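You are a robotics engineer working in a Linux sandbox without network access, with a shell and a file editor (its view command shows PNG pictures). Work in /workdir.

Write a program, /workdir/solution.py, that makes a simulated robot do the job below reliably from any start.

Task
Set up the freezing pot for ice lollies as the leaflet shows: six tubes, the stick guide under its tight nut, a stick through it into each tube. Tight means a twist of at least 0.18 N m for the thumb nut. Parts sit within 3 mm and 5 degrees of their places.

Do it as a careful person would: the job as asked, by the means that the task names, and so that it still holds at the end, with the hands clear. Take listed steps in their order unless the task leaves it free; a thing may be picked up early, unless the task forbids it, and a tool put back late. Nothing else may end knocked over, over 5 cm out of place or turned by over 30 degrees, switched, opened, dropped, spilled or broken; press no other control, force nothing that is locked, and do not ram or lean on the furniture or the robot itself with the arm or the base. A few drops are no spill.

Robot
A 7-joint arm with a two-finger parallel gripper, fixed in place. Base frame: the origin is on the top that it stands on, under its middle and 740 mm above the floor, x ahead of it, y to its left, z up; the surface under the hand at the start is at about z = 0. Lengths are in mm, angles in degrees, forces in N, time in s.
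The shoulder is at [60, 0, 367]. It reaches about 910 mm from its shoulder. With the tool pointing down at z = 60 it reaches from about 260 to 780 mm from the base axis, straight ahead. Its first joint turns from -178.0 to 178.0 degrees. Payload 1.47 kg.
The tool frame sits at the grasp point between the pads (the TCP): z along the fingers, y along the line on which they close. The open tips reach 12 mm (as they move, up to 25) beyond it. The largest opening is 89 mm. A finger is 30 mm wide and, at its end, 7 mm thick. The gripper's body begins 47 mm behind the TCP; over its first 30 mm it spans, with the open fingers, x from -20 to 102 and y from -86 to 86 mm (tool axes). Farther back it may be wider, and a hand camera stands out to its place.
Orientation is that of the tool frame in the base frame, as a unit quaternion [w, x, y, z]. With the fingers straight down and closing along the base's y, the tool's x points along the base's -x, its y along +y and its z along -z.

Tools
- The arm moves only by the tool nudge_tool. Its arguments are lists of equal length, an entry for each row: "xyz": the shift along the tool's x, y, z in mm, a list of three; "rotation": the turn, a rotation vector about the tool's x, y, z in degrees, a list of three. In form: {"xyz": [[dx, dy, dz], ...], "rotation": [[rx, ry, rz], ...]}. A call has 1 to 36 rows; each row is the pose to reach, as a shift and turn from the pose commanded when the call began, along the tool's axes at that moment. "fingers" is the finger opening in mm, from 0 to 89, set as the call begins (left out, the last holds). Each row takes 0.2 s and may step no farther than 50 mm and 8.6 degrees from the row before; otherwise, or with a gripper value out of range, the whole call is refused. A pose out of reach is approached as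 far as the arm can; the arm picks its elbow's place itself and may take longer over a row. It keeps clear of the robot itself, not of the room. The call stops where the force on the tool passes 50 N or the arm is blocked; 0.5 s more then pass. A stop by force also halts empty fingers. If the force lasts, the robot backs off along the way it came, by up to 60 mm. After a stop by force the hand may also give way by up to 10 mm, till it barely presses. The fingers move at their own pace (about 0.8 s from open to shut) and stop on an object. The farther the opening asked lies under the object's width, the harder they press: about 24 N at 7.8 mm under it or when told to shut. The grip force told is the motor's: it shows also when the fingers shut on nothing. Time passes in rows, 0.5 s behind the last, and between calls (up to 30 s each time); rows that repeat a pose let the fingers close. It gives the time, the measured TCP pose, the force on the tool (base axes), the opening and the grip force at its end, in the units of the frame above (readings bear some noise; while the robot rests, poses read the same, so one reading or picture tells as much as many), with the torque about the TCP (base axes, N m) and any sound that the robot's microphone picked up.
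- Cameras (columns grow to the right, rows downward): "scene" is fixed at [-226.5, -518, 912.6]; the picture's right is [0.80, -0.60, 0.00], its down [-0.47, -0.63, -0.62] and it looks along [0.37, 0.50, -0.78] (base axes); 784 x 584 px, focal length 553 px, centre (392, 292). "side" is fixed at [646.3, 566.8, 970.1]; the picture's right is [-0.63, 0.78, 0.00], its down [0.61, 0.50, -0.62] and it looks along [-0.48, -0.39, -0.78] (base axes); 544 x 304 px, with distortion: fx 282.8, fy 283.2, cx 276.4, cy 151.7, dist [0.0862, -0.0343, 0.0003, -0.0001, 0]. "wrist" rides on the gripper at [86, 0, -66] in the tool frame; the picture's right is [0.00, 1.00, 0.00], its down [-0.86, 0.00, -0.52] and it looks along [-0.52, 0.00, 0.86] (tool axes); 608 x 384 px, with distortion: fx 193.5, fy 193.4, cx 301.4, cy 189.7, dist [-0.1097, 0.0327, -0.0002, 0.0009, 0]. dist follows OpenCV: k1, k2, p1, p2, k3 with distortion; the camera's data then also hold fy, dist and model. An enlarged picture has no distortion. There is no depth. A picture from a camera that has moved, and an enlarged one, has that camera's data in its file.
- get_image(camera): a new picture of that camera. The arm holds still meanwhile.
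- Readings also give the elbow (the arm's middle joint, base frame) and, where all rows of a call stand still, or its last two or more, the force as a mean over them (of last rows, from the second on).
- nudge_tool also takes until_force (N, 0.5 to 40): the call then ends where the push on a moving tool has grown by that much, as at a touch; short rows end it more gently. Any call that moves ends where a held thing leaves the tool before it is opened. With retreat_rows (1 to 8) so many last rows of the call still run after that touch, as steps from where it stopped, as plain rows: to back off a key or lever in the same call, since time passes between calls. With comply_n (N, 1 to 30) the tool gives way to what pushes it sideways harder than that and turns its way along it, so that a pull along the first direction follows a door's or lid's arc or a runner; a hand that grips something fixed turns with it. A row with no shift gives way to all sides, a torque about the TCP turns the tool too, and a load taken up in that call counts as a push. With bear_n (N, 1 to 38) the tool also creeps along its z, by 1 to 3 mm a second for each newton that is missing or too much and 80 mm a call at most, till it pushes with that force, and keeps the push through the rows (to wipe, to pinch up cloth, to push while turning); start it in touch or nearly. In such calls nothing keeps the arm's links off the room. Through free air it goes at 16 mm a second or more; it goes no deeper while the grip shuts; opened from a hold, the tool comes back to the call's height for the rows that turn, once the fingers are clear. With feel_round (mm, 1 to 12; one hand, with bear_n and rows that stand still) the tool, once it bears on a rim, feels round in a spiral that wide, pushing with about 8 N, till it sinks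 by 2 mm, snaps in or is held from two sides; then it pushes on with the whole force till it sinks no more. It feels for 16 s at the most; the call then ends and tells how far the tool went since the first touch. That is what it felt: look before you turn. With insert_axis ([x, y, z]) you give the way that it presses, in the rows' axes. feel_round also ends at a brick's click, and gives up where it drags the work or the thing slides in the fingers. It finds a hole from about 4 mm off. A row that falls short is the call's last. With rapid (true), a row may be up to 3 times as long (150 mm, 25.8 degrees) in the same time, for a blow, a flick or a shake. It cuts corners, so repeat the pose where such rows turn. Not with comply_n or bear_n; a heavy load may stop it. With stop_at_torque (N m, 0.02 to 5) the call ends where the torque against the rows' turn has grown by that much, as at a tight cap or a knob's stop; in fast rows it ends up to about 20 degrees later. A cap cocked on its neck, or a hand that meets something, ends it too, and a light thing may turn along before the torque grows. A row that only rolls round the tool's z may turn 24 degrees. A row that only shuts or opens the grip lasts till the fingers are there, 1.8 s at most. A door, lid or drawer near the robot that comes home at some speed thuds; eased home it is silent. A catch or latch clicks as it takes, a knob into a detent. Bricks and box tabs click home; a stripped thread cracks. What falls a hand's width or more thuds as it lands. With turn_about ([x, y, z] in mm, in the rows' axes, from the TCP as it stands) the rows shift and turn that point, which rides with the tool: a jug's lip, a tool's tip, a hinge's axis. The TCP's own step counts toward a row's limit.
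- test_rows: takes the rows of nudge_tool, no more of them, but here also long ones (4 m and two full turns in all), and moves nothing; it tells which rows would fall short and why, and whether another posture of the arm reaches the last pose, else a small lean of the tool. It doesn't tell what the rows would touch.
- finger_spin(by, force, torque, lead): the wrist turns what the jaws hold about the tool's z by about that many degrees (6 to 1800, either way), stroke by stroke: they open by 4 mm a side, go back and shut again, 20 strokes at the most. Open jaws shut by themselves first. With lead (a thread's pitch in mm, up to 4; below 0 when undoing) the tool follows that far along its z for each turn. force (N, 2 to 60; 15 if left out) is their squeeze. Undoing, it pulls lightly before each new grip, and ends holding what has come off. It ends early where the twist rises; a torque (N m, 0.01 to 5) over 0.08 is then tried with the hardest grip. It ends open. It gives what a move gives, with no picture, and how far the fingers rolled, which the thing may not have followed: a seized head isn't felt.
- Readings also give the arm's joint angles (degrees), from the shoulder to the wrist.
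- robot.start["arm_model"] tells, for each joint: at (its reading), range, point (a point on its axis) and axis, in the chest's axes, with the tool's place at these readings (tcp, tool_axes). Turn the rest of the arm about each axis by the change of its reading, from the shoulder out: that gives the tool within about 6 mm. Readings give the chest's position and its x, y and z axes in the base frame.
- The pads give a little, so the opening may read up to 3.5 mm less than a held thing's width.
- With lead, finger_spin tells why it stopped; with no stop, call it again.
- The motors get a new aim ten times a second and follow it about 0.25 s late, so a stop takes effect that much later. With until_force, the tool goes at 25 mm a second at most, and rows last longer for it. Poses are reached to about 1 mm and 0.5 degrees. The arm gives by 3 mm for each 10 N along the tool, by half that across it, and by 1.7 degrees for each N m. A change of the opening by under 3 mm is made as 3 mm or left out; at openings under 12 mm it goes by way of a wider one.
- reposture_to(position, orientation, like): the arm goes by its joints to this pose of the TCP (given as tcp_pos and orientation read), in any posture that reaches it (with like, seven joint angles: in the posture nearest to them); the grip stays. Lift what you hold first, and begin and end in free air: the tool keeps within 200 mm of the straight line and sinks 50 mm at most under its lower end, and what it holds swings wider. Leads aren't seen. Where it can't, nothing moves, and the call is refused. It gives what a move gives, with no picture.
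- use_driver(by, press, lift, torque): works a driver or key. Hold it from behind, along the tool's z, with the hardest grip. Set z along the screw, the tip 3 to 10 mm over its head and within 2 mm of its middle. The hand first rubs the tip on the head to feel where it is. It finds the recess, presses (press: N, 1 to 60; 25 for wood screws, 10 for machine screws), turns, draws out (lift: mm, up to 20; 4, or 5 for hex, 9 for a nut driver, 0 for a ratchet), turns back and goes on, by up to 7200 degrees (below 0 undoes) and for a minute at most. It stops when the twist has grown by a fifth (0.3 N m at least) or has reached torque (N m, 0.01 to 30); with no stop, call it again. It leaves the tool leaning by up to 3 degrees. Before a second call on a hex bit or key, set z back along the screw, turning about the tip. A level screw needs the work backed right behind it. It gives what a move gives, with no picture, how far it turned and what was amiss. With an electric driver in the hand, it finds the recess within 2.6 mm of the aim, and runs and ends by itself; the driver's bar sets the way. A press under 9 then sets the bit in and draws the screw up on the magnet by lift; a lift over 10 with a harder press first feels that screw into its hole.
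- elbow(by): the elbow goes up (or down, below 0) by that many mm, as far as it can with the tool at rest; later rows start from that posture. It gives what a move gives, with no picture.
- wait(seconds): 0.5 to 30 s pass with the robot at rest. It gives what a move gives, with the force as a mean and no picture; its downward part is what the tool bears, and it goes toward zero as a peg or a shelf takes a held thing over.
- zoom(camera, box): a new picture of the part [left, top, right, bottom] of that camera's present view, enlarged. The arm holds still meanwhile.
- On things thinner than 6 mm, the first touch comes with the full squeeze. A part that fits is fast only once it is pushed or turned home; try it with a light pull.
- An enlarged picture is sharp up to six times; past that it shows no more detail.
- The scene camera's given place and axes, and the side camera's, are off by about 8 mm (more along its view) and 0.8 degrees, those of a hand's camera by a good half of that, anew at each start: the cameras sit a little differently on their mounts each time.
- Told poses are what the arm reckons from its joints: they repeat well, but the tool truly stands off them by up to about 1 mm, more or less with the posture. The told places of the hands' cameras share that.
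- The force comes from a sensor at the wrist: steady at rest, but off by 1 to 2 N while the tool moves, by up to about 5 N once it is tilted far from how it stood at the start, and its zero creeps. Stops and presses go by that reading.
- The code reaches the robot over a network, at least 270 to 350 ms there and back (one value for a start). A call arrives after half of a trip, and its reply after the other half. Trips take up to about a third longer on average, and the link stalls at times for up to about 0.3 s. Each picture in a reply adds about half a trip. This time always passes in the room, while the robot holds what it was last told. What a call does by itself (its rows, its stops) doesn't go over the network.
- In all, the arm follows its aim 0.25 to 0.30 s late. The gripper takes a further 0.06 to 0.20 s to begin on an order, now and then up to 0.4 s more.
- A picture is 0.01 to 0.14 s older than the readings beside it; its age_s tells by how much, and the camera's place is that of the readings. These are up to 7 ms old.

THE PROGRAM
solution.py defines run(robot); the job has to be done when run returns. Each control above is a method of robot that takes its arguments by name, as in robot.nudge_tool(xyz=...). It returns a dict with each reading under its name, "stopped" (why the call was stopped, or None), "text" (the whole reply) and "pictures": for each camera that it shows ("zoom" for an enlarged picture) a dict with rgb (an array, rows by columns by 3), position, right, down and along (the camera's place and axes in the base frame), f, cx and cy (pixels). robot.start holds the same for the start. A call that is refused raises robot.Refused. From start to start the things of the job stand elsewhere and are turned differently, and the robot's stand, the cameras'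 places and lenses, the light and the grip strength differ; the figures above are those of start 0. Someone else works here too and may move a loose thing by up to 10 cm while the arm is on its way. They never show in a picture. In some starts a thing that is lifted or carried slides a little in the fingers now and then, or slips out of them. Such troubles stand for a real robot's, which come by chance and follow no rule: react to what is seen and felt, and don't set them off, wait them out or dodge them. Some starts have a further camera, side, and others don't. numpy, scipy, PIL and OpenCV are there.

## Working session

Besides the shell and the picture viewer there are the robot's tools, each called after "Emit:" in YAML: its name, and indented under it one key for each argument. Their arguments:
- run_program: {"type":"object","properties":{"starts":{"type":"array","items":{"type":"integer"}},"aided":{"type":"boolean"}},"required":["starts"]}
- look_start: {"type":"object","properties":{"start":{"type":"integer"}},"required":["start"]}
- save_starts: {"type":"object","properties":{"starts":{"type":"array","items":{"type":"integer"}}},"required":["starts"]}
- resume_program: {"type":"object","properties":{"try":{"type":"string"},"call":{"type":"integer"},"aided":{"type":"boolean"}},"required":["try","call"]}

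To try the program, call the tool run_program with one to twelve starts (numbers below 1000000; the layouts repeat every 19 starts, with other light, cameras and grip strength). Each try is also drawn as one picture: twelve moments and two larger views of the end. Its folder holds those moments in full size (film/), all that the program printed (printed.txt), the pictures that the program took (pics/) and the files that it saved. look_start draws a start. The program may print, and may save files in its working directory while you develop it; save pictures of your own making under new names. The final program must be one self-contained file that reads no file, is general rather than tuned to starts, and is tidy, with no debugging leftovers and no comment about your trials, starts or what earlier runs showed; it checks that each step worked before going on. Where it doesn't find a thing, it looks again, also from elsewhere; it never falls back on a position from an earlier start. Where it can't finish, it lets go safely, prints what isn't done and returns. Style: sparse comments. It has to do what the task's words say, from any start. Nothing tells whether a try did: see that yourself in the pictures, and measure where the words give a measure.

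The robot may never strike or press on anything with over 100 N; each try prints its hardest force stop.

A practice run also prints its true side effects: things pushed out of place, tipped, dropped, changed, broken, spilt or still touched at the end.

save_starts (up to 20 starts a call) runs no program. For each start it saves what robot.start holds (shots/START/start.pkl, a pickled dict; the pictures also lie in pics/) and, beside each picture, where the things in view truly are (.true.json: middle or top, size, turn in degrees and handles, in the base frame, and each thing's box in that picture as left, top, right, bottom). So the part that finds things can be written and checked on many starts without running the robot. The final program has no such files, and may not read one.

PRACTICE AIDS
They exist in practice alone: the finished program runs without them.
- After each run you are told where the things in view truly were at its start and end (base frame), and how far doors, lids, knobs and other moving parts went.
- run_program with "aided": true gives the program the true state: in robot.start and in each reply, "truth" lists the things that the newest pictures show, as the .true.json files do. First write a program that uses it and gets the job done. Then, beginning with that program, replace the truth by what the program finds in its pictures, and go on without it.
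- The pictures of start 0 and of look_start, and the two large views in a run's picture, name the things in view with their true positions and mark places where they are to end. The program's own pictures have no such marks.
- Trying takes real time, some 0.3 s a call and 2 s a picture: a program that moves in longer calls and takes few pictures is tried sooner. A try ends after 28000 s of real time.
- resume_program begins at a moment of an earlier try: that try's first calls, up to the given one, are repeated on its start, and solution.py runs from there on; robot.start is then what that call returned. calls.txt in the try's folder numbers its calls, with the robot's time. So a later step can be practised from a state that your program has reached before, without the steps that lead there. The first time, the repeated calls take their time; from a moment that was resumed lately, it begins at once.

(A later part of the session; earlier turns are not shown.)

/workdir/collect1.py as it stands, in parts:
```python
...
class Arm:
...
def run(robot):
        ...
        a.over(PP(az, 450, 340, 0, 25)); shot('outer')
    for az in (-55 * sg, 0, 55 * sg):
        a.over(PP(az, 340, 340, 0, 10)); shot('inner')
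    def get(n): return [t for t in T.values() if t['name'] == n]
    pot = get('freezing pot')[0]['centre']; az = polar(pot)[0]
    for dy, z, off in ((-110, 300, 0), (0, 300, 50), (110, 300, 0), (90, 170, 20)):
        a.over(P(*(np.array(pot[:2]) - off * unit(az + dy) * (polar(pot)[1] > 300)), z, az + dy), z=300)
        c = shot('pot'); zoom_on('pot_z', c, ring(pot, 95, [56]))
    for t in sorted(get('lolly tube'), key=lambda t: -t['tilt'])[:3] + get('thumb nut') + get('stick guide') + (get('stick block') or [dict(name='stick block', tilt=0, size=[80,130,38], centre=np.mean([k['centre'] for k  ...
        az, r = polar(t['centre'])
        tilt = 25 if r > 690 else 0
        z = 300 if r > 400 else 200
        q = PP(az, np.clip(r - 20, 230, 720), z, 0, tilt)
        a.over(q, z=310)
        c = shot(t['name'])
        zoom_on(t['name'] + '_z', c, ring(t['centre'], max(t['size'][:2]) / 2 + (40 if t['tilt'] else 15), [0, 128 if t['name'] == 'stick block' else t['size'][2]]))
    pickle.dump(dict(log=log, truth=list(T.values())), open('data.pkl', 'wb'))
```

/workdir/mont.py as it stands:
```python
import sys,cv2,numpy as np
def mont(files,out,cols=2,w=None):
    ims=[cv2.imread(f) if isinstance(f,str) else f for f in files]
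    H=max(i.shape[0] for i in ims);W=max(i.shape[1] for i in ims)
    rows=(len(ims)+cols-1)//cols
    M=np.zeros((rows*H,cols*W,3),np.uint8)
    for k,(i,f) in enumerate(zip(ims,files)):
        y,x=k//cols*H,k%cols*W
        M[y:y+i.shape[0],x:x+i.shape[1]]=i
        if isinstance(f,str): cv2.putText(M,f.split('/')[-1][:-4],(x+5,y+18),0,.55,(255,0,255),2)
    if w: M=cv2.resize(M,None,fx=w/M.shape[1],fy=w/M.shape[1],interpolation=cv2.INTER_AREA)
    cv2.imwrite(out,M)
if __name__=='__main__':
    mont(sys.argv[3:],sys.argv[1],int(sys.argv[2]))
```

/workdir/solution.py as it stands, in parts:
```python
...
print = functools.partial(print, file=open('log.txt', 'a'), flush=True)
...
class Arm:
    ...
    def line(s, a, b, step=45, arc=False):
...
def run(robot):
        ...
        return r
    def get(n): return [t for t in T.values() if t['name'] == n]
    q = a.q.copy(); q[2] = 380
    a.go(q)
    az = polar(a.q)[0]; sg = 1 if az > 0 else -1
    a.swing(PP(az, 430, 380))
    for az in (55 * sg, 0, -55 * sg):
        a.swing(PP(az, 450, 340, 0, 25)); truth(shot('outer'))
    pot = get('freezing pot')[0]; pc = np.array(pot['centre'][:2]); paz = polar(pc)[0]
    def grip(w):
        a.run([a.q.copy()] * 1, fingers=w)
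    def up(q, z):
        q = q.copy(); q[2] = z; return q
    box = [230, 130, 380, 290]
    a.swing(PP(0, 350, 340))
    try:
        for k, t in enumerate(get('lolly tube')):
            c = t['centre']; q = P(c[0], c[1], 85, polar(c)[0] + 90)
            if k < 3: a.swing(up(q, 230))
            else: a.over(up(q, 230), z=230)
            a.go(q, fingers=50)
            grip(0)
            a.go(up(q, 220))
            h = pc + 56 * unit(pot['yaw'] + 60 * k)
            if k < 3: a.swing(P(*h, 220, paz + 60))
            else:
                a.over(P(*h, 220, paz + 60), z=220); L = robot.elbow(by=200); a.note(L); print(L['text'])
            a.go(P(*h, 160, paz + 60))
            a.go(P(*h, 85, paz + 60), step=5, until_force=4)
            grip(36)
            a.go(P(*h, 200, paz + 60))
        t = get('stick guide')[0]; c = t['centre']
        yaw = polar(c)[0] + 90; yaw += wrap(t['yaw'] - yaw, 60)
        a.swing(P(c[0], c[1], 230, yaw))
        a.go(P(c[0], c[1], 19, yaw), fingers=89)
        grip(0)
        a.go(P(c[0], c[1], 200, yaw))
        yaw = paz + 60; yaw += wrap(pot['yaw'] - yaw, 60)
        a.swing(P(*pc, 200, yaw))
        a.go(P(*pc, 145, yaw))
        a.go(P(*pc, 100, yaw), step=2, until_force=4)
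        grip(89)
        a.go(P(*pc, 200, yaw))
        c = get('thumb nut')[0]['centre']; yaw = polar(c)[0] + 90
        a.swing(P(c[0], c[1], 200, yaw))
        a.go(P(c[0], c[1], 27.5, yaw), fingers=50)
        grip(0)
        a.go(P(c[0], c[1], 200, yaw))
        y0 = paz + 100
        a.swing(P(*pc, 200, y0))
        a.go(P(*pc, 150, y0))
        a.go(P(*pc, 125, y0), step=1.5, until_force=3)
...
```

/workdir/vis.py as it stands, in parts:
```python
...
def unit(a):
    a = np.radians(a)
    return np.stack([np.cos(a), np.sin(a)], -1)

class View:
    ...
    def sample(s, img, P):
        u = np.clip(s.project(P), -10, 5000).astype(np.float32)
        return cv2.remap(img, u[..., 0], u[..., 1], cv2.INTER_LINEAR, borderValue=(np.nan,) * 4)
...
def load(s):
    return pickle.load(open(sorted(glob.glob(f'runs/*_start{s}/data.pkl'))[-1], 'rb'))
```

View /tmp/a.png

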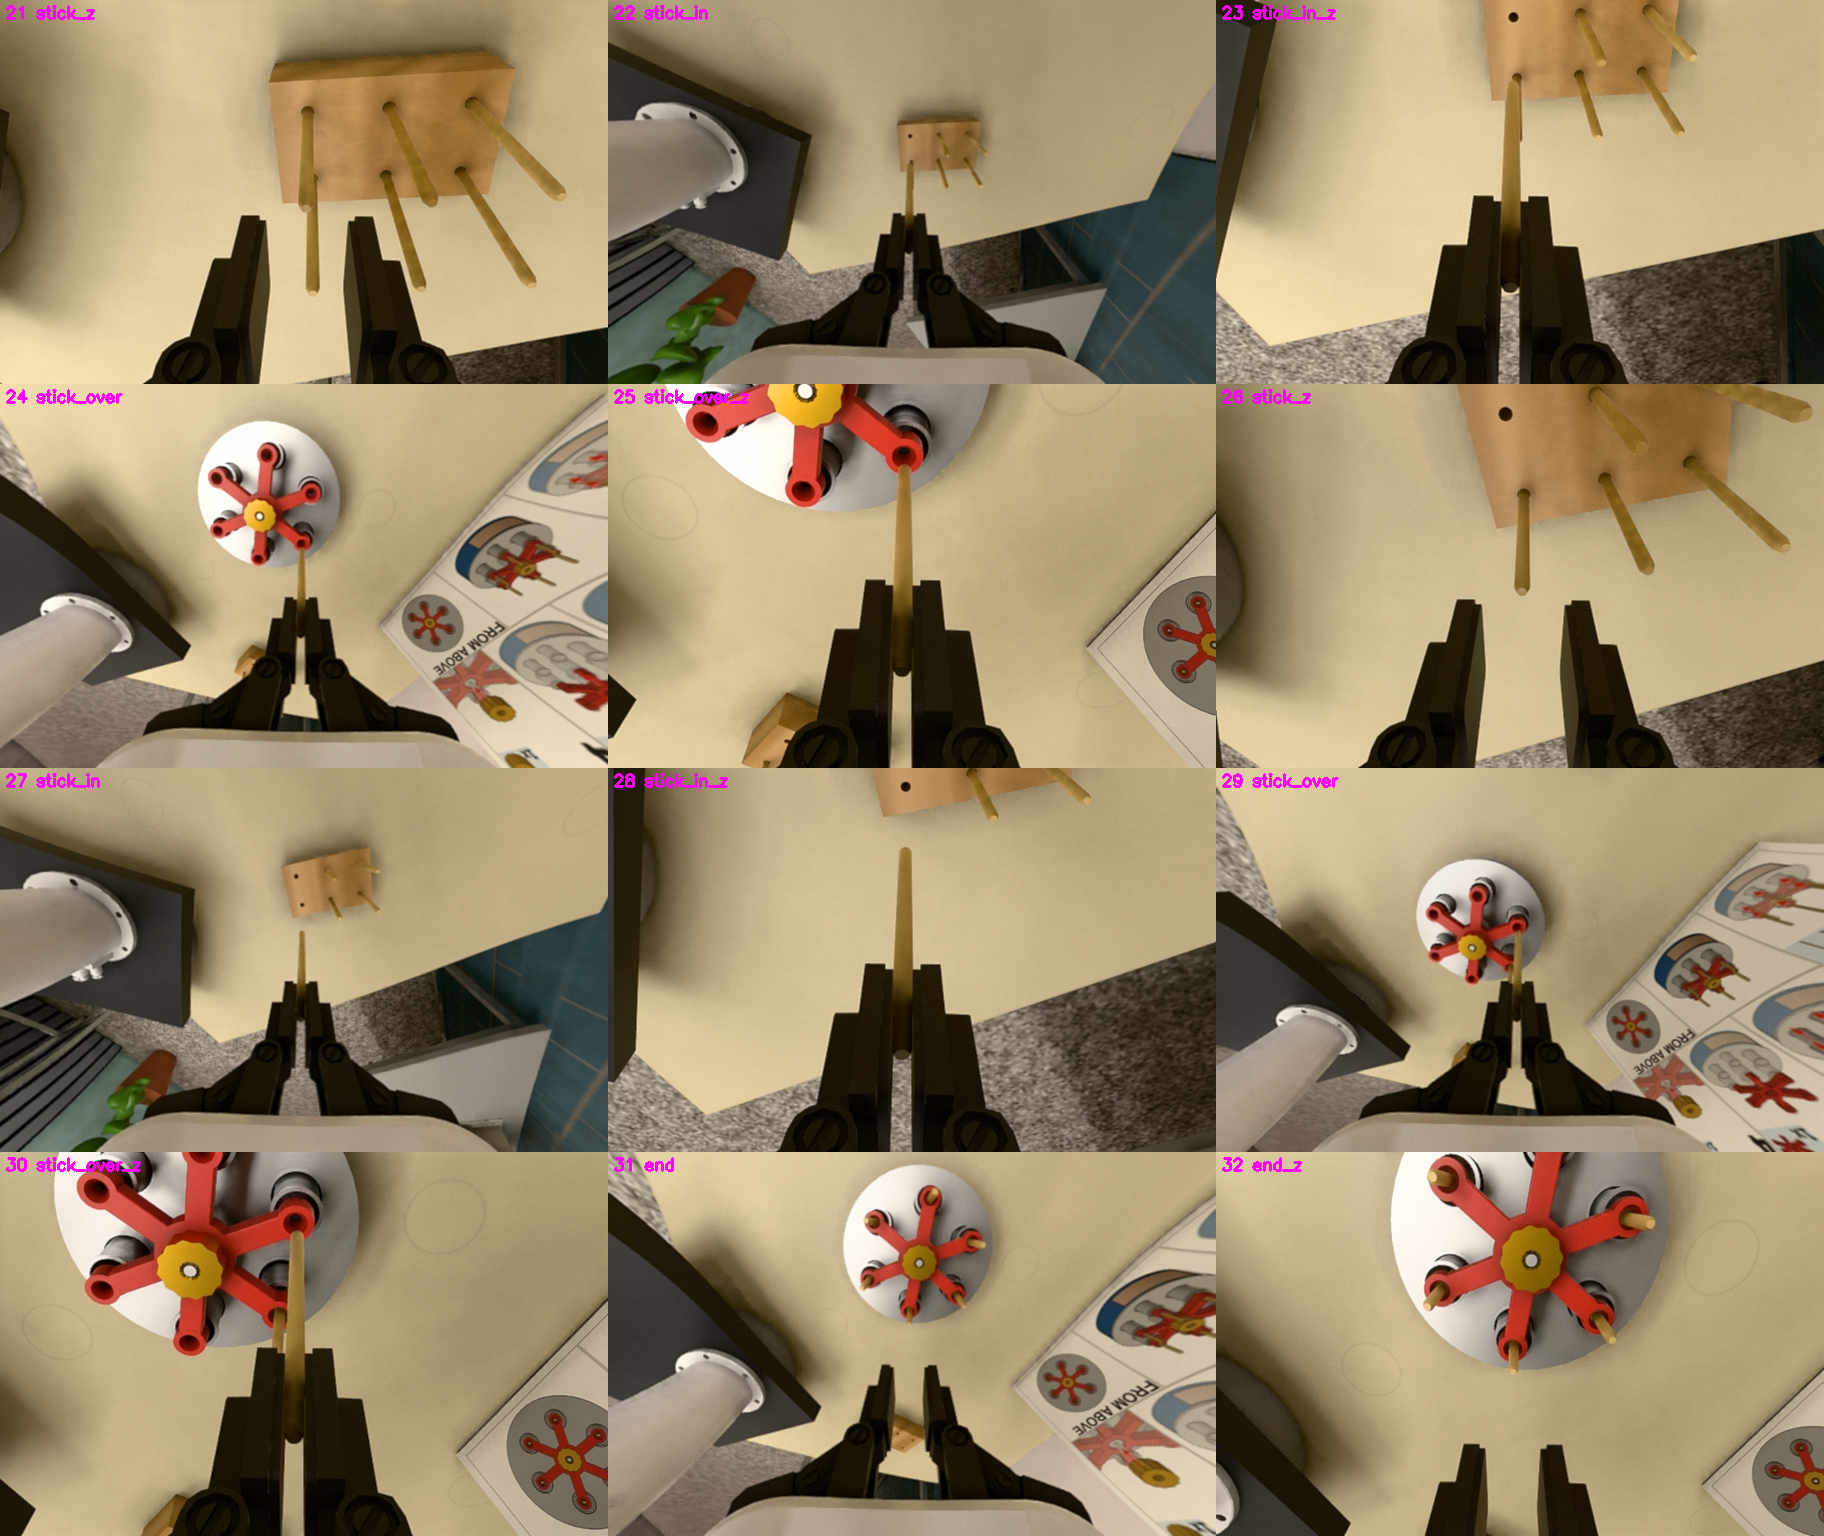

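```bash
cd /workdir && cp solution.py exp1.py && cat > col.py <<'E'
from vis import *
np.set_printoptions(suppress=True,precision=2,linewidth=200)
cal=pickle.load(open('cal.pkl','rb'))
def logc(rgb):
    L=np.log(rgb+8)
    return np.stack([L[...,0]-L[...,1],L[...,1]-L[...,2],L[...,1]],-1)
for s in [0,2,19,20,21,22,23,24,25,27,28]:
    D=load(s); vs=[View(l['pic'],cal[s][6:]) for l in D['log'] if l['tag'] in('outer','inner')]
    S={}
    for v in vs:
        C=logc(cv2.GaussianBlur(v.rgb,(0,0),.7)); C[225:]=np.nan
        X,Y=np.meshgrid(np.arange(200,700,10.),np.arange(-400,400,10.)); t=v.sample(C,np.stack([X,Y,0*X],-1)).reshape(-1,3); t=t[np.isfinite(t).all(1)]
        S.setdefault('table',[]).append(t)
        def add(n,P):
            x=v.sample(C,np.array(P,float)[None])[0]; S.setdefault(n,[]).append(x[np.isfinite(x).all(1)])
        for th in D['truth']:
            c=np.array(th['centre']); n=th['name']
            def ring(r,z,a=0,k=12): return np.c_[c[:2]+r*unit(th['yaw']+a+np.arange(k)*360/k),np.full(k,z)]
            if n=='freezing pot': add('top',ring(80,58)); add('hole',ring(56,58,0,6))
            if n=='lolly tube' and not th['tilt']: add('in',ring(5,76))
            if n=='thumb nut': add('nut',ring(10,14))
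            if n=='stick guide': add('guide',ring(15,12))
            if n=='tube block': add('tblock',ring(4,32,k=2))
            if n=='stick block': add('sblock',ring(5,38))
    t=np.median(np.vstack(S['table']),0)
    print(s,'table',t,np.array([np.median(x[:,2]) for x in S['table'] if len(x)]))
    print('   ',' '.join(f"{k} {np.percentile(np.vstack(x)-t,[10,50,90],axis=0).T.round(2).tolist()}".replace(', ',',') for k,x in S.items() if len(np.vstack(x))))
E
python3 col.py
python3 - <<'E'
from vis import *
from mont import mont
cal=pickle.load(open('cal.pkl','rb'))
ims=[]
for s in (24,27,19):
    D=load(s); t=[t for t in D['truth'] if t['name']=='leaflet'][0]; print(t)
    vs=[View(l['pic'],cal[s][6:]) for l in D['log'] if l['tag'] in('outer','inner')]
    ex=np.r_[unit(t['yaw']),0]; ey=np.r_[unit(t['yaw']+90),0]; c=np.r_[t['centre'][:2],0]
    U,V=np.meshgrid(np.arange(-230,230,1.),np.arange(310,-20,-1.))
    best=[]
    for lean in np.arange(15,40,1.):
      for d in np.arange(-104,-88,2.):
        P=c+U[::4,::4,None]*ex+d*ey+V[::4,::4,None]*(np.sin(np.radians(lean))*ey+[0,0,np.cos(np.radians(lean))])
        I=[]
        for v in vs:
            g=cv2.GaussianBlur(v.rgb[...,1],(0,0),1); g[225:]=np.nan; I.append(v.sample(g,P))
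        I=np.array(I)[:,12:-8,10:-10]; ok=np.isfinite(I).sum(0)>1
        best.append((np.nanstd(I[:,ok],axis=0).mean(),lean,d))
    b=min(best); print(b); _,lean,d=b
    P=c+U[...,None]*ex+d*ey+V[...,None]*(np.sin(np.radians(lean))*ey+[0,0,np.cos(np.radians(lean))])
    I=[]
    for v in vs:
        g=v.rgb.copy(); g[225:]=np.nan; I.append(v.sample(g,P))
    im=np.nan_to_num(np.nanmedian(I,0))[...,::-1].astype(np.uint8).copy()
    for u in range(-200,201,50): cv2.line(im,(u+230,0),(u+230,8),(255,0,255))
    for w in range(0,301,50): cv2.line(im,(0,310-w),(8,310-w),(255,0,255))
    ims.append(cv2.resize(im,None,fx=1.4,fy=1.4))
mont(ims,'/tmp/a.png',3)
E
```

```text
0 table [0.11 0.25 5.04] [5.04 5.04 5.   4.94 5.08 5.08]
    table [[-0.04,0.0,0.03],[-0.13,0.0,0.04],[-0.54,0.0,0.13]] top [[-0.08,-0.06,-0.05],[-0.27,-0.2,-0.14],[-0.4,-0.03,0.47]] hole [[-0.96,-0.58,-0.03],[-0.88,-0.79,-0.38],[-2.83,-2.04,-1.76]] in [[-0.07,0.01,0.09],[-0.27,-0.09,0.09],[-2.72,-2.23,-1.81]] guide [[0.93,1.12,1.28],[-0.02,0.14,0.3],[-1.29,-1.14,-0.87]] sblock [[0.15,0.17,0.23],[0.14,0.21,0.49],[-0.44,-0.14,-0.05]] tblock [[0.16,0.17,0.17],[0.17,0.18,0.18],[-0.13,-0.11,-0.1]]
2 table [0.11 0.19 5.13] [5.01 5.06 5.1  5.12 5.19 5.13]
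    table [[-0.03,0.0,0.01],[-0.14,0.0,0.02],[-0.32,0.0,0.21]] top [[-0.07,-0.06,-0.02],[-0.19,-0.17,-0.13],[-0.31,0.06,0.4]] hole [[-0.91,-0.5,-0.14],[-0.87,-0.79,-0.61],[-2.09,-1.84,-1.5]] in [[-0.03,0.01,0.09],[-0.25,-0.15,-0.04],[-2.75,-1.85,-1.24]] guide [[0.93,1.11,1.29],[-0.09,0.07,0.23],[-1.24,-1.14,-0.89]] tblock [[0.13,0.15,0.16],[0.09,0.14,0.18],[-0.14,-0.12,-0.11]] sblock [[0.14,0.18,0.22],[0.13,0.21,0.36],[-0.26,-0.15,-0.07]]
19 table [0.07 0.21 5.13] [5.03 5.17 5.17 5.12 5.17 5.  ]
    table [[-0.03,0.0,0.04],[-0.12,0.0,0.04],[-0.57,0.0,0.1]] top [[-0.07,-0.06,-0.06],[-0.22,-0.2,-0.14],[-0.43,0.06,0.44]] hole [[-0.95,-0.24,0.17],[-0.82,-0.71,-0.23],[-2.82,-2.0,-1.86]] in [[-0.04,0.03,0.09],[-0.19,-0.13,-0.04],[-2.75,-2.4,-1.84]] guide [[0.73,1.15,1.27],[-0.07,0.19,0.24],[-1.27,-1.22,-0.83]] tblock [[0.14,0.15,0.17],[0.12,0.14,0.19],[-0.12,-0.09,-0.08]] sblock [[0.15,0.16,0.2],[0.13,0.17,0.38],[-0.41,-0.15,-0.08]]
20 table [0.1  0.21 5.19] [5.13 5.13 5.21 5.22 5.21 5.14]
    table [[-0.05,0.0,0.02],[-0.17,0.0,0.03],[-0.49,0.0,0.15]] top [[-0.07,-0.05,-0.05],[-0.21,-0.18,-0.17],[-0.21,0.12,0.26]] hole [[-0.87,-0.41,-0.15],[-0.73,-0.64,-0.38],[-2.51,-2.14,-1.78]] in [[-0.11,-0.05,0.02],[-0.22,-0.15,-0.06],[-3.0,-2.64,-2.09]] guide [[0.69,1.07,1.17],[-0.1,0.03,0.07],[-1.23,-1.04,-0.72]] nut [[0.07,0.21,0.23],[0.08,1.58,1.69],[-0.79,-0.69,0.11]] sblock [[0.16,0.17,0.19],[0.16,0.2,0.24],[-0.34,-0.27,-0.18]] tblock [[0.16,0.17,0.17],[0.17,0.2,0.22],[-0.27,-0.22,-0.18]]
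21 table [0.03 0.21 5.02] [4.98 4.98 5.05 5.05 5.01 4.99]
    table [[-0.03,0.0,0.01],[-0.15,0.0,0.03],[-0.35,0.0,0.18]] top [[-0.08,-0.06,-0.02],[-0.22,-0.19,-0.15],[-0.37,0.05,0.34]] hole [[-0.64,-0.12,0.04],[-0.83,-0.54,-0.29],[-2.38,-1.97,-1.39]] in [[-0.08,-0.02,0.04],[-0.18,-0.12,-0.0],[-2.7,-1.82,-1.24]] guide [[0.95,1.14,1.24],[0.0,0.14,0.27],[-1.29,-1.17,-0.91]] tblock [[0.12,0.16,0.18],[0.07,0.16,0.24],[-0.24,-0.13,-0.03]] sblock [[0.14,0.16,0.21],[0.12,0.2,0.39],[-0.32,-0.14,-0.03]]
22 table [0.11 0.21 5.16] [5.13 5.2  4.97 5.25 5.17 5.12]
    table [[-0.03,0.0,0.1],[-0.11,0.0,0.05],[-0.47,0.0,0.17]] top [[-0.08,-0.06,-0.04],[-0.2,-0.2,-0.13],[-0.43,0.31,0.35]] hole [[-1.25,-0.44,-0.13],[-0.73,-0.62,-0.49],[-1.89,-1.48,-1.35]] in [[-0.05,0.01,0.14],[-0.19,-0.15,-0.04],[-2.84,-1.88,-0.97]] guide [[0.8,0.82,0.84],[-0.08,-0.07,-0.06],[-0.92,-0.9,-0.88]] nut [[0.13,0.18,0.23],[0.29,0.79,1.73],[-0.69,-0.27,0.13]] sblock [[0.17,0.18,0.2],[0.19,0.22,0.25],[-0.27,-0.2,-0.14]] tblock [[0.14,0.17,0.19],[0.14,0.23,0.24],[-0.2,-0.14,0.0]]
23 table [0.1  0.21 5.15] [5.05 5.1  5.17 5.16 5.21 5.18]
    table [[-0.02,0.0,0.02],[-0.1,-0.0,0.02],[-0.41,0.0,0.09]] top [[-0.08,-0.06,-0.05],[-0.23,-0.19,-0.17],[-0.26,0.3,0.39]] hole [[-1.05,-0.84,-0.63],[-0.83,-0.8,-0.77],[-2.35,-1.77,-1.65]] in [[-0.03,0.03,0.17],[-0.18,-0.15,-0.03],[-2.83,-1.95,-0.99]] guide [[0.66,0.72,0.87],[-0.12,-0.1,-0.09],[-0.89,-0.69,-0.6]] nut [[0.08,0.13,0.15],[0.2,0.71,1.18],[-0.21,0.01,0.22]] tblock [[0.13,0.16,0.16],[0.06,0.17,0.17],[-0.12,-0.03,0.08]] sblock [[0.16,0.19,0.22],[0.2,0.28,0.5],[-0.45,-0.34,-0.21]]
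24 table [0.06 0.2  5.13] [5.19 5.1  5.04 5.19 5.12 5.15]
    table [[-0.03,0.0,0.15],[-0.11,0.0,0.1],[-0.51,0.0,0.2]] top [[-0.07,-0.06,-0.0],[-0.22,-0.2,0.01],[-0.31,0.12,0.35]] hole [[-0.88,-0.07,-0.06],[-0.69,-0.23,-0.2],[-1.52,0.02,0.44]] in [[-0.1,-0.0,0.01],[-0.2,-0.01,0.03],[-1.46,-0.07,0.18]] guide [[0.26,0.79,0.91],[-0.09,-0.01,0.16],[-1.19,-0.91,-0.8]] nut [[0.01,0.04,0.19],[0.01,0.09,1.11],[-0.47,-0.1,0.11]] tblock [[0.14,0.19,0.26],[0.09,0.27,0.49],[-0.98,-0.18,-0.04]] sblock [[0.16,0.19,0.23],[0.22,0.26,0.48],[-0.75,-0.42,-0.27]]
25 table [0.03 0.2  5.3 ] [5.33 5.25 5.33 5.3  5.38 5.3 ]
    table [[-0.03,0.0,0.01],[-0.13,0.0,0.02],[-0.32,0.0,0.16]] top [[-0.08,-0.05,-0.04],[-0.22,-0.19,-0.17],[0.01,0.22,0.25]] hole [[-1.16,-0.6,-0.16],[-0.73,-0.64,-0.42],[-1.97,-1.57,-1.43]] in [[-0.19,-0.07,-0.02],[-0.17,-0.1,0.04],[-2.71,-2.0,-1.24]] guide [[1.25,1.26,1.33],[0.28,0.3,0.31],[-1.45,-1.41,-1.38]] nut [[0.21,0.21,0.23],[1.39,1.56,1.75],[-0.83,-0.81,-0.79]] sblock [[0.13,0.18,0.21],[0.22,0.32,0.41],[-0.56,-0.4,-0.21]] tblock [[0.17,0.18,0.2],[0.21,0.24,0.28],[-0.3,-0.29,-0.29]]
27 table [0.07 0.21 5.18] [5.17 5.17 5.16 5.19 5.22 5.16]
    table [[-0.03,0.0,0.01],[-0.11,-0.0,0.02],[-0.44,0.0,0.09]] top [[-0.07,-0.06,-0.05],[-0.22,-0.19,-0.15],[-0.35,0.12,0.36]] hole [[-1.27,-1.09,-0.57],[-0.77,-0.74,-0.66],[-2.38,-1.63,-1.55]] in [[-0.14,-0.07,-0.05],[-0.22,-0.18,-0.14],[-2.66,-1.53,-0.91]] guide [[0.62,0.78,1.02],[-0.13,-0.08,-0.02],[-1.02,-0.79,-0.53]] nut [[0.18,0.18,0.19],[0.96,1.01,1.13],[-0.09,-0.03,0.01]] tblock [[0.15,0.16,0.16],[0.13,0.15,0.18],[-0.12,-0.11,-0.07]] sblock [[0.15,0.16,0.17],[0.14,0.16,0.17],[-0.2,-0.16,-0.09]]
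28 table [0.06 0.17 5.19] [5.17 5.17 5.2  5.16 5.27 5.18]
    table [[-0.04,0.0,0.15],[-0.13,-0.0,0.06],[-0.55,-0.0,0.2]] top [[-0.06,-0.06,-0.03],[-0.19,-0.17,-0.15],[-0.29,0.16,0.31]] hole [[-1.05,-0.62,-0.41],[-0.76,-0.65,-0.58],[-2.74,-1.97,-1.69]] in [[-0.29,-0.18,-0.09],[-0.44,-0.33,-0.23],[-2.6,-1.82,-0.85]] guide [[0.51,0.85,1.25],[-0.16,-0.06,0.07],[-1.27,-0.76,-0.28]] nut [[0.12,0.18,0.23],[0.36,0.96,1.64],[-0.57,-0.29,0.14]] sblock [[0.16,0.18,0.23],[0.15,0.23,0.53],[-0.51,-0.33,-0.25]] tblock [[0.15,0.17,0.18],[0.15,0.2,0.26],[-0.2,-0.1,0.01]]
{'name': 'leaflet', 'centre': [626.0, -196.0, 133.0], 'size': [420.0, 193.0, 265.0], 'yaw': -154.0, 'tilt': 0, 'foot_top_z': [0.0, 265.0]}
(np.float32(28.188087), np.float64(21.0), np.float64(-90.0))
{'name': 'leaflet', 'centre': [648.0, 165.0, 133.0], 'size': [420.0, 193.0, 265.0], 'yaw': -88.0, 'tilt': 0, 'foot_top_z': [0.0, 265.0]}
(np.float32(9.965343), np.float64(31.0), np.float64(-104.0))
{'name': 'leaflet', 'centre': [642.0, 126.0, 133.0], 'size': [420.0, 193.0, 265.0], 'yaw': -90.0, 'tilt': 0, 'foot_top_z': [0.0, 265.0]}
(np.float32(8.145607), np.float64(30.0), np.float64(-100.0))<stdin>:24: RuntimeWarning: All-NaN slice encountered
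```

View /tmp/a.png

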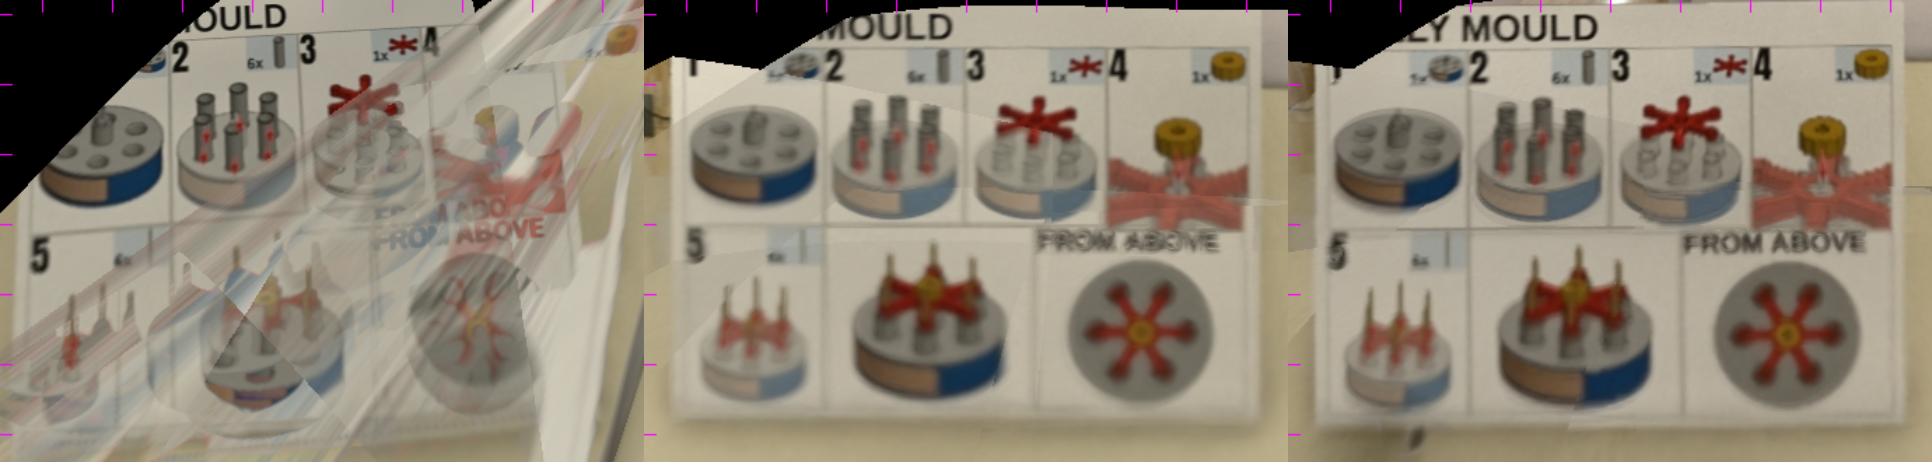

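```bash
mkdir -p /workdir/src && cd /workdir && cat > src/a_geo.py <<'E'
"""Sets up the freezing pot: six tubes, the stick guide, its nut and six sticks.

Lengths are in mm and angles in degrees. A pose is [x, y, z, yaw, tilt, roll]; at zero the tool
points down with its camera toward +x, and a positive tilt raises the camera.
"""
from dataclasses import dataclass
from itertools import product

import cv2
import numpy as np
from scipy import ndimage
from scipy.optimize import least_squares
from scipy.spatial.transform import Rotation

AXIS = np.array([60., 0.])
SHOULDER_Z, UPPER_ARM, FOREARM, WRIST_OFFSET, HAND_LENGTH = 367, 297.7, 351.2, 76, 247
FLIP = np.diag([1., -1., -1.])
UP = np.array([0., 0., 1.])

RING, POT_RADIUS, HOLE_RADIUS, POT_TOP, STUD_TOP = 56, 90, 14.7, 58, 112
HEIGHT = dict(tube=76, guide=12, nut=14, stick=120)
SEAT = dict(tube=8, guide=85.5, nut=105, stick=12)
LEAFLET_LEAN = np.tan(np.radians(30))


class Trouble(Exception):
    """A step did not go as planned."""


def unit(angle):
    a = np.radians(angle)
    return np.stack([np.cos(a), np.sin(a)], -1)


def wrap(angle, period=360):
    return (angle + period / 2) % period - period / 2


def bearing(v):
    return np.degrees(np.arctan2(v[1], v[0]))


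def polar(p):
    d = np.asarray(p)[:2] - AXIS
    return bearing(d), np.hypot(*d)


def ramp(x, low, high):
    return np.clip((x - low) / (high - low), 0, 1)


def pose(xy, z, yaw, tilt=0):
    return np.array([xy[0], xy[1], z, yaw, tilt, 0], float)


def moved(q, shift):
    return np.r_[q[:3] + shift, q[3:]]


def frame(q):
    return Rotation.from_euler('ZYX', [q[3], -q[4], q[5]], degrees=True).as_matrix() @ FLIP


def local(points, xy, yaw):
    """Table coordinates along and across a thing that stands at xy, turned by yaw."""
    d = np.asarray(points)[..., :2] - xy
    return d @ unit(yaw), d @ unit(yaw + 90)
E
cat > src/b_view.py <<'E'


class Camera:
    """What has been learnt about the wrist camera: mounting error, table colour, fingers in view."""

    def __init__(self):
        self.mount = np.zeros(6)
        self.table = np.zeros(3, np.float32)
        self.fingers = None


class View:
    def __init__(self, picture, camera, wide=False):
        self.camera, self.wide = camera, wide
        self.rgb = picture['rgb'].astype(np.float32)
        u, _, vt = np.linalg.svd(np.array([picture['right'], picture['down'], picture['along']]).T)
        self.told = np.array(picture['position'], float), u @ vt
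        self.focal = np.array([picture['f'], picture.get('fy', picture['f'])])
        self.centre = np.array([picture['cx'], picture['cy']]) - .5
        self.dist = picture.get('dist')
        self.hidden = np.zeros(self.rgb.shape[:2], np.uint8)
        log = np.log(cv2.GaussianBlur(self.rgb, (0, 0), .7) + 8)
        self.colour = np.stack([log[..., 0] - log[..., 1], log[..., 1] - log[..., 2], log[..., 1]], -1)

    def place(self):
        position, axes = self.told
        mount = self.camera.mount
        return position + axes @ mount[:3], axes @ Rotation.from_rotvec(mount[3:], degrees=True).as_matrix()

    def project(self, points):
        position, axes = self.place()
        d = (np.asarray(points, float) - position) @ axes
        u = d[..., :2] / np.maximum(d[..., 2:], 1e-3)
        if self.dist is not None:
            k1, k2, p1, p2, k3 = self.dist
            x, y = u[..., 0], u[..., 1]
            r2 = np.minimum(x * x + y * y, 4.5)
            gain = 1 + r2 * (k1 + r2 * (k2 + r2 * k3))
            u = np.stack([x * gain + 2 * p1 * x * y + p2 * (r2 + 2 * x * x),
                          y * gain + 2 * p2 * x * y + p1 * (r2 + 2 * y * y)], -1)
        return u * self.focal + self.centre

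    def sample(self, image, points):
        u = np.clip(self.project(points), -10, 5000).astype(np.float32)
        return cv2.remap(image, u[..., 0], u[..., 1], cv2.INTER_LINEAR, borderValue=(np.nan,) * 4)

    def hide(self, corners):
        """Leaves out what lies behind the convex body with these corners."""
        steps = np.linspace(0, 1, 12)[:, None]
        points = np.vstack([a + steps * (b - a) for a, b in product(corners, repeat=2)])
        position, axes = self.place()
        ahead = (points - position) @ axes[:, 2] > .4 * np.linalg.norm(points - position, axis=1)
        if ahead.any():
            cv2.fillConvexPoly(self.hidden, cv2.convexHull(self.project(points[ahead]).astype(np.int32)), 1)

    def feature(self, name):
        """How much each pixel has the named look, from 0 to 1, judged against the table's colour."""
        red, yellow, light = np.moveaxis(self.colour - self.camera.table, -1, 0)
        looks = dict(
            table=lambda: ramp(abs(red), .09, .05) * ramp(yellow, -.11, -.06) * ramp(yellow, .25, .15) * ramp(light, -1.1, -.8),
            grey=lambda: ramp(yellow, -.06, -.12) * ramp(red, -.3, -.2) * ramp(light, -1.2, -.8),
            red=lambda: ramp(red, .25, .5) * ramp(yellow, .7, .5) * ramp(light, -2.6, -2.2),
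            wood=lambda: ramp(red, .07, .12) * ramp(red, .45, .3) * ramp(yellow, -.02, .06) * ramp(yellow, .8, .55) * ramp(light, -1.3, -1),
            brass=lambda: ramp(yellow, .3, .7) * ramp(red, .6, .45),
            blue=lambda: ramp(yellow, -.3, -.5) * ramp(red, -.1, -.3),
            dark=lambda: ramp(light, -.45, -1.2))
        image = looks[name]().astype(np.float32)
        image[self.hidden > 0] = np.nan
        if self.wide and self.camera.fingers is not None:
            image[self.camera.fingers] = np.nan
        return image


def grid(centre, half, step):
    a, b = (c + np.arange(-h, h + step / 2, step) for c, h in zip(centre, np.broadcast_to(half, 2)))
    return np.stack(np.meshgrid(a, b, indexing='ij'), -1)


def at_height(xy, z):
    return np.concatenate([xy, np.broadcast_to(np.asarray(z, float)[..., None], xy.shape[:-1] + (1,))], -1)


def overhead(views, name, cells, z):
    """The mean of a feature over the views, in the level plane z, and where that plane was seen."""
    maps = np.array([view.sample(view.feature(name), at_height(cells, z)) for view in views])
    count = np.isfinite(maps).sum(0)
    return (np.nansum(maps, 0) / np.maximum(count, 1)).astype(np.float32), (count > 0).astype(np.float32)


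def band(inner, outer):
    return lambda x, y: (np.hypot(x, y) >= inner) & (np.hypot(x, y) <= outer)


def spots(centres, radius):
    return lambda x, y: np.min([np.hypot(x - a, y - b) for a, b in centres], 0) <= radius


def slab(half_x, half_y, y0=0):
    return lambda x, y: (abs(x) <= half_x) & (abs(y - y0) <= half_y)


def border(half_x, half_y, width):
    return lambda x, y: slab(half_x + width, half_y + width)(x, y) & ~slab(half_x, half_y)(x, y)


def on_board(along, z, radius):
    return 'red', z, spots([(a, z * LEAFLET_LEAN - 98) for a in along], radius)


SIXFOLD = unit(np.arange(6) * 60)
BETWEEN = unit(np.arange(6) * 60 + 30)

# For each kind: its radius, the turn after which it looks the same, and the regions that mark it
# as (feature, height, shape). A leading minus asks for the feature's absence.
TEMPLATES = {
    'pot': (105, 60, [('grey', 58, band(76, 86)), ('-grey', 58, band(95, 104)), ('grey', 58, spots(62 * BETWEEN, 8)),
                      ('dark', 58, spots(RING * SIXFOLD, 11))]),
    'leaflet': (250, 360, [on_board([120, 150, 180], 140, 13), on_board([110, 142], 62, 13), on_board([-45, -5], 82, 11),
                           ('-table', 10, slab(205, 6, -84)), ('table', 0, slab(205, 8, -112)),
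                           ('-table', 110, slab(205, 8, -34)), ('-red', 110, spots([(-100, -34), (60, -34)], 18))]),
    'tube': (36, 0, [('dark', 76, band(0, 8)), ('-dark', 76, band(14, 20)), ('table', 0, band(20, 36))]),
    'fallen tube': (60, 180, [('-table', 20, slab(33, 5)), ('grey', 22, slab(33, 4)), ('table', 8, border(44, 19, 9))]),
    'guide': (70, 60, [('red', 12, spots(np.r_[30 * SIXFOLD, 42 * SIXFOLD], 5)), ('red', 12, band(13, 19)),
                       ('-red', 12, spots(48 * BETWEEN, 10))]),
    'nut': (30, 0, [('brass', 14, band(6, 14)), ('-brass', 14, band(21, 29)), ('table', 0, band(24, 30))]),
    'tube block': (120, 180, [('wood', 32, border(76, 47, 7)), ('wood', 32, slab(80, 6)), ('-wood', 32, border(90, 61, 10))]),
    'stick block': (95, 180, [('wood', 38, slab(38, 63)), ('-wood', 38, border(45, 70, 10))]),
}


def match(kind, views, centre, half, step):
    """Scores the kind's template over an area; gives the cells, their scores and their best turns."""
    radius, period, regions = TEMPLATES[kind]
    pad = int(radius / step) + 1
    cells = grid(centre, np.asarray(half) + pad * step, step)
    offsets = grid((0, 0), pad * step, step)
    maps = {(name.lstrip('-'), z): None for name, z, _ in regions}
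    maps = {key: overhead(views, key[0], cells, key[1]) for key in maps}
    best, turn = np.zeros((2,) + cells.shape[:2])
    count = max(1, int(np.radians(period) * radius / (2.5 * step)))
    for yaw in np.arange(count) * period / count:
        score = 1
        for name, z, shape in regions:
            value, seen = maps[name.lstrip('-'), z]
            kernel = shape(*local(offsets, 0, yaw)).astype(np.float32)
            kernel /= kernel.sum()
            value = seen - value if name[0] == '-' else value
            score = score * cv2.filter2D(value, -1, kernel).clip(0) / cv2.filter2D(seen, -1, kernel).clip(.6)
        turn[score > best] = yaw
        best = np.maximum(best, score)
    inner = np.s_[pad:-pad, pad:-pad]
    return cells[inner], best[inner], turn[inner]


def peaks(cells, score, turn, apart, least):
    found = []
    score = score.copy()
    while score.max() > least:
        i = np.unravel_index(score.argmax(), score.shape)
        found.append((score[i], cells[i], turn[i]))
        score[np.linalg.norm(cells - cells[i], axis=-1) < apart] = 0
    return found


def learn_colours(camera, views):
    cells = grid((400, 0), (220, 450), 10)
    colours = np.vstack([view.sample(view.colour, at_height(cells, 0)).reshape(-1, 3) for view in views])
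    colours = colours[np.isfinite(colours).all(1)]
    colours = colours[colours[:, 2] > np.percentile(colours[:, 2], 80) - .5]
    table = np.median(colours, 0)
    for _ in range(4):
        table = np.median(colours[np.abs(colours - table)[:, :2].max(1) < .05], 0)
    camera.table = table
    fingers = np.percentile([view.colour[..., 2] for view in views], 80, axis=0) < table[2] - .9
    fingers[:int(views[0].centre[1])] = False
    fingers[int(views[0].centre[1] + .75 * views[0].focal[1]):] = True
    camera.fingers = ndimage.binary_dilation(fingers, iterations=5)
E
cat > lib.py <<'E'
import glob,pickle,json,time,sys
exec(''.join(open(f).read() for f in sorted(glob.glob('/workdir/src/[a-y]_*.py'))))
from mont import mont
np.set_printoptions(suppress=True,precision=2,linewidth=200)
def load(s):
    return pickle.load(open(sorted(glob.glob(f'/workdir/runs/*_start{s}/data.pkl'))[-1], 'rb'))
NAMES={'pot':'freezing pot','leaflet':'leaflet','tube':'lolly tube','fallen tube':'lolly tube','guide':'stick guide','nut':'thumb nut','tube block':'tube block','stick block':'stick block'}
def truth(D,kind):
    return [t for t in D['truth'] if t['name']==NAMES[kind] and (t['tilt']>45)==kind.startswith('fallen')]
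E
cat > t1.py <<'E'
from lib import *
cal=pickle.load(open('cal.pkl','rb'))
for s in [0,2,19,20,21,22,23,25,27,28]:
    D=load(s); cam=Camera(); vs=[View(l['pic'],cam,True) for l in D['log'] if l['tag'] in('outer','inner')]
    learn_colours(cam,vs); print('--',s,cam.table)
    for kind,step in (('pot',4),('leaflet',10),('guide',4),('tube block',6),('stick block',6),('tube',3),('nut',3),('fallen tube',4)):
        if kind=='guide': cam.mount=cal[s][6:]
        t0=time.time(); p=peaks(*match(kind,vs,(400,0),(520,860),step),TEMPLATES[kind][0],.02); T=truth(D,kind)
        out=[]
        for sc,xy,yaw in p[:len(T)+2]:
            d=[np.hypot(*(xy-t['centre'][:2])) for t in T]
            if d and min(d)<20: t=T[int(np.argmin(d))]; out.append(f"{sc:.2f}[{min(d):.0f}"+(f",{wrap(yaw-t['yaw'],TEMPLATES[kind][1]):.0f}]" if TEMPLATES[kind][1] else ']'))
            else: out.append(f"X{sc:.2f}{xy.astype(int).tolist()}")
        print(f'{kind:12s}{len(T)} {time.time()-t0:.1f}s',' '.join(out))
        if kind=='leaflet':
            _,xy,yaw=p[0]
            cs=np.array([[*(xy+a*unit(yaw)+b*unit(yaw+90)),z] for a in(-215,215) for b,z in((-98,0),(55,268),(97,0))])
            for v in vs: v.hide(cs)
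E
python3 t1.py
```

```text
-- 0 [0.11 0.25 5.09]
pot         1 0.7s 0.89[3,-1] X0.13[436, -824] X0.10[8, 64]
leaflet     1 1.6s 0.13[4,3]
guide       1 0.4s 0.95[2,-4] X0.05[700, 740] X0.04[484, -264]
tube block  1 0.7s 0.87[1,-4] X0.33[276, -416] X0.30[912, 550]
stick block 1 0.3s 0.92[4,1] X0.67[246, 412] X0.63[234, 316]
tube        5 1.6s 0.94[1] 0.92[3] 0.90[2] 0.86[1] 0.81[1] X0.50[489, -635] X0.46[132, -125]
nut         1 0.6s 0.41[2] X0.30[804, 508] X0.25[807, 556]
fallen tube 1 1.3s 0.87[9,-90] X0.53[788, -112] X0.52[-88, 512]
-- 2 [0.11 0.19 5.13]
pot         1 0.8s 0.74[4,0] X0.12[352, 840] X0.11[-100, -8]
leaflet     1 1.6s Traceback (most recent call last):
  File "/workdir/t1.py", line 16, in <module>
    _,xy,yaw=p[0]
             ~^^^
IndexError: list index out of range
```

```bash
cd /workdir && cat > t2.py <<'E'
from lib import *
ims=[]
for s in [2,22,28]:
    D=load(s); cam=Camera(); vs=[View(l['pic'],cam,True) for l in D['log'] if l['tag'] in('outer','inner')]
    learn_colours(cam,vs); print(truth(D,'leaflet'))
    cells=grid((450,0),(550,800),4)
    for z in (0,80,150):
        m=[overhead(vs,n,cells,z)[0] for n in ('grey','table','red')]
        ims.append((np.stack(m,-1)[::-1,::-1]*255).astype(np.uint8))
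    ims.append(cv2.resize((np.nan_to_num(np.stack([vs[1].feature(n) for n in ('grey','table','red')],-1),nan=.3)*255).astype(np.uint8),(437,276)))
mont(ims,'/tmp/a.png',4)
E
python3 t2.py
```

```text
[{'name': 'leaflet', 'centre': [914.0, 28.0, 133.0], 'size': [420.0, 193.0, 265.0], 'yaw': -42.0, 'tilt': 0, 'foot_top_z': [0.0, 265.0]}]
[{'name': 'leaflet', 'centre': [665.0, -207.0, 133.0], 'size': [420.0, 193.0, 265.0], 'yaw': -141.0, 'tilt': 0, 'foot_top_z': [0.0, 265.0]}]
[{'name': 'leaflet', 'centre': [650.0, -207.0, 133.0], 'size': [420.0, 193.0, 265.0], 'yaw': -139.0, 'tilt': 0, 'foot_top_z': [0.0, 265.0]}]
```

View /tmp/a.png

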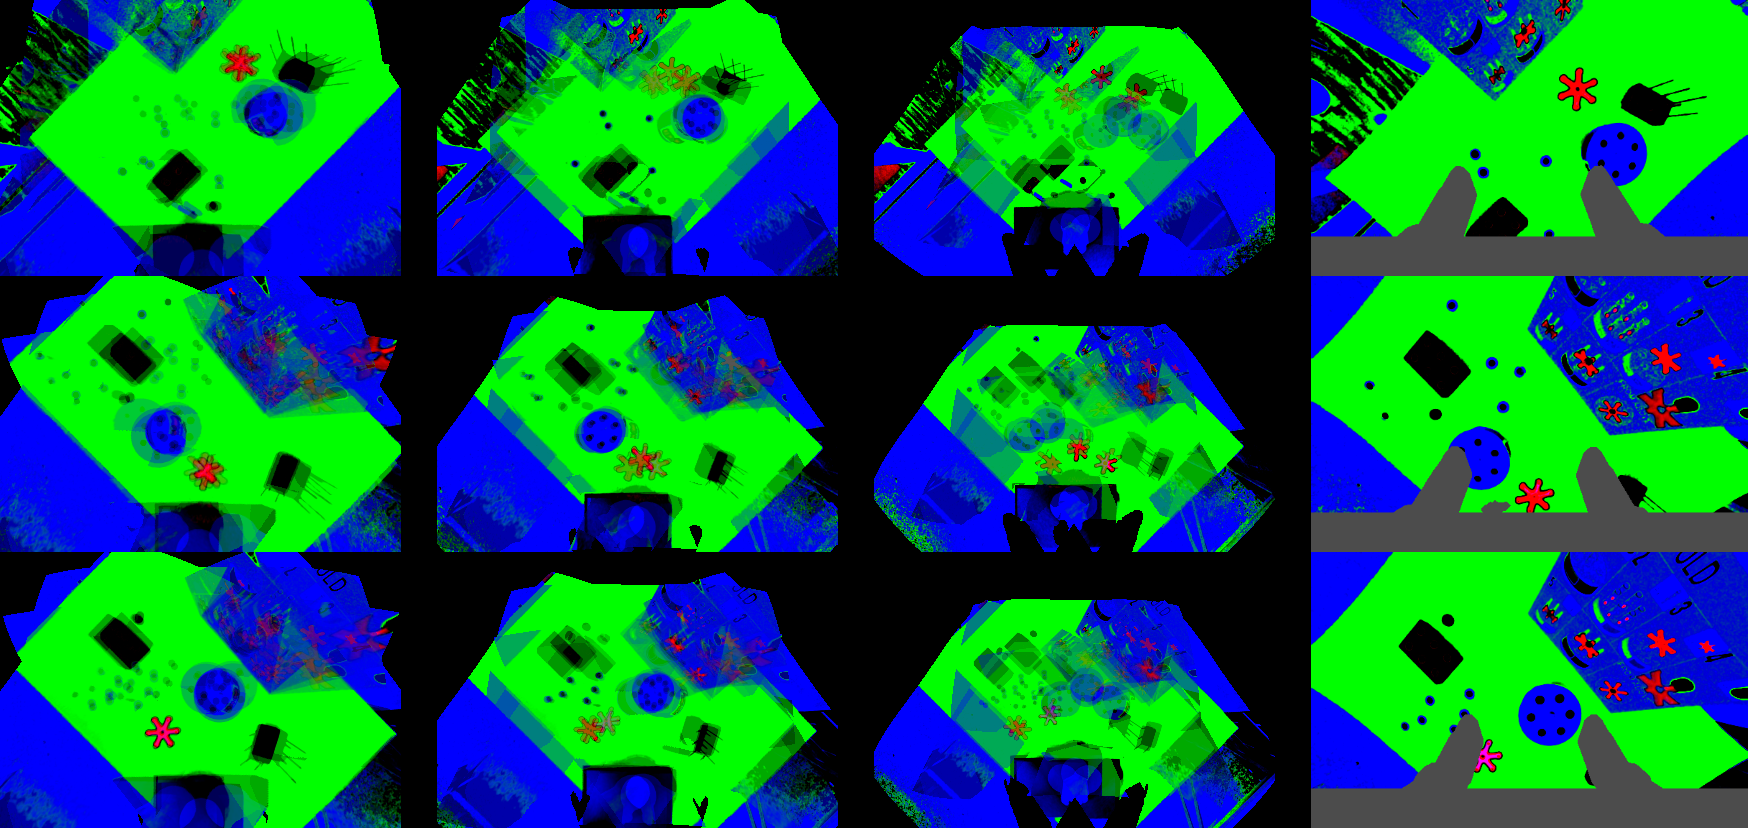

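```bash
cd /workdir && cat runs/012_start18/pics/$(ls runs/012_start18/pics | grep json | tail -1); echo; python3 - <<'E'
from lib import *
D=load(26); print([(t['centre'],t['yaw']) for t in D['truth'] if t['name']=='freezing pot'])
cal=pickle.load(open('cal.pkl','rb'))
ims=[]
for s in (0,21,22):
    D=load(s); cam=Camera(); cam.mount=cal[s][6:]; vs=[View(l['pic'],cam,True) for l in D['log'] if l['tag'] in('inner',)]
    for z in (80,100):
        cells=grid((50,0),(150,220),1.)
        im=np.nan_to_num(np.nanmean([v.sample(v.rgb,at_height(cells,z)) for v in vs],0))
        im=(np.clip(im/255,0,1)**.55*255).astype(np.uint8)[::-1,::-1,::-1].copy()
        for x in (100,120,140): cv2.line(im,(215,200-x),(225,200-x),(255,0,255))
        for y in (-180,-160,160,180): cv2.line(im,(220-y,100),(220-y,110),(255,0,255))
        ims.append(cv2.resize(im,None,fx=1.4,fy=1.4))
mont(ims[::2]+ims[1::2],'/tmp/a.png',3)
E
```

```text
{"position": [407.8, 68.9, 306.7], "right": [0.917, -0.399, -0.0009], "down": [-0.3413, -0.7858, 0.5158], "along": [-0.2064, -0.4727, -0.8567], "f": 345.2, "cx": 297.3, "cy": 250.9, "age_s": 0.023}
[([344.0, 175.0, 56.0], 89.0), ([353.0, 114.0, 56.0], 90.0), ([353.0, 113.0, 56.0], 90.0)]
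```

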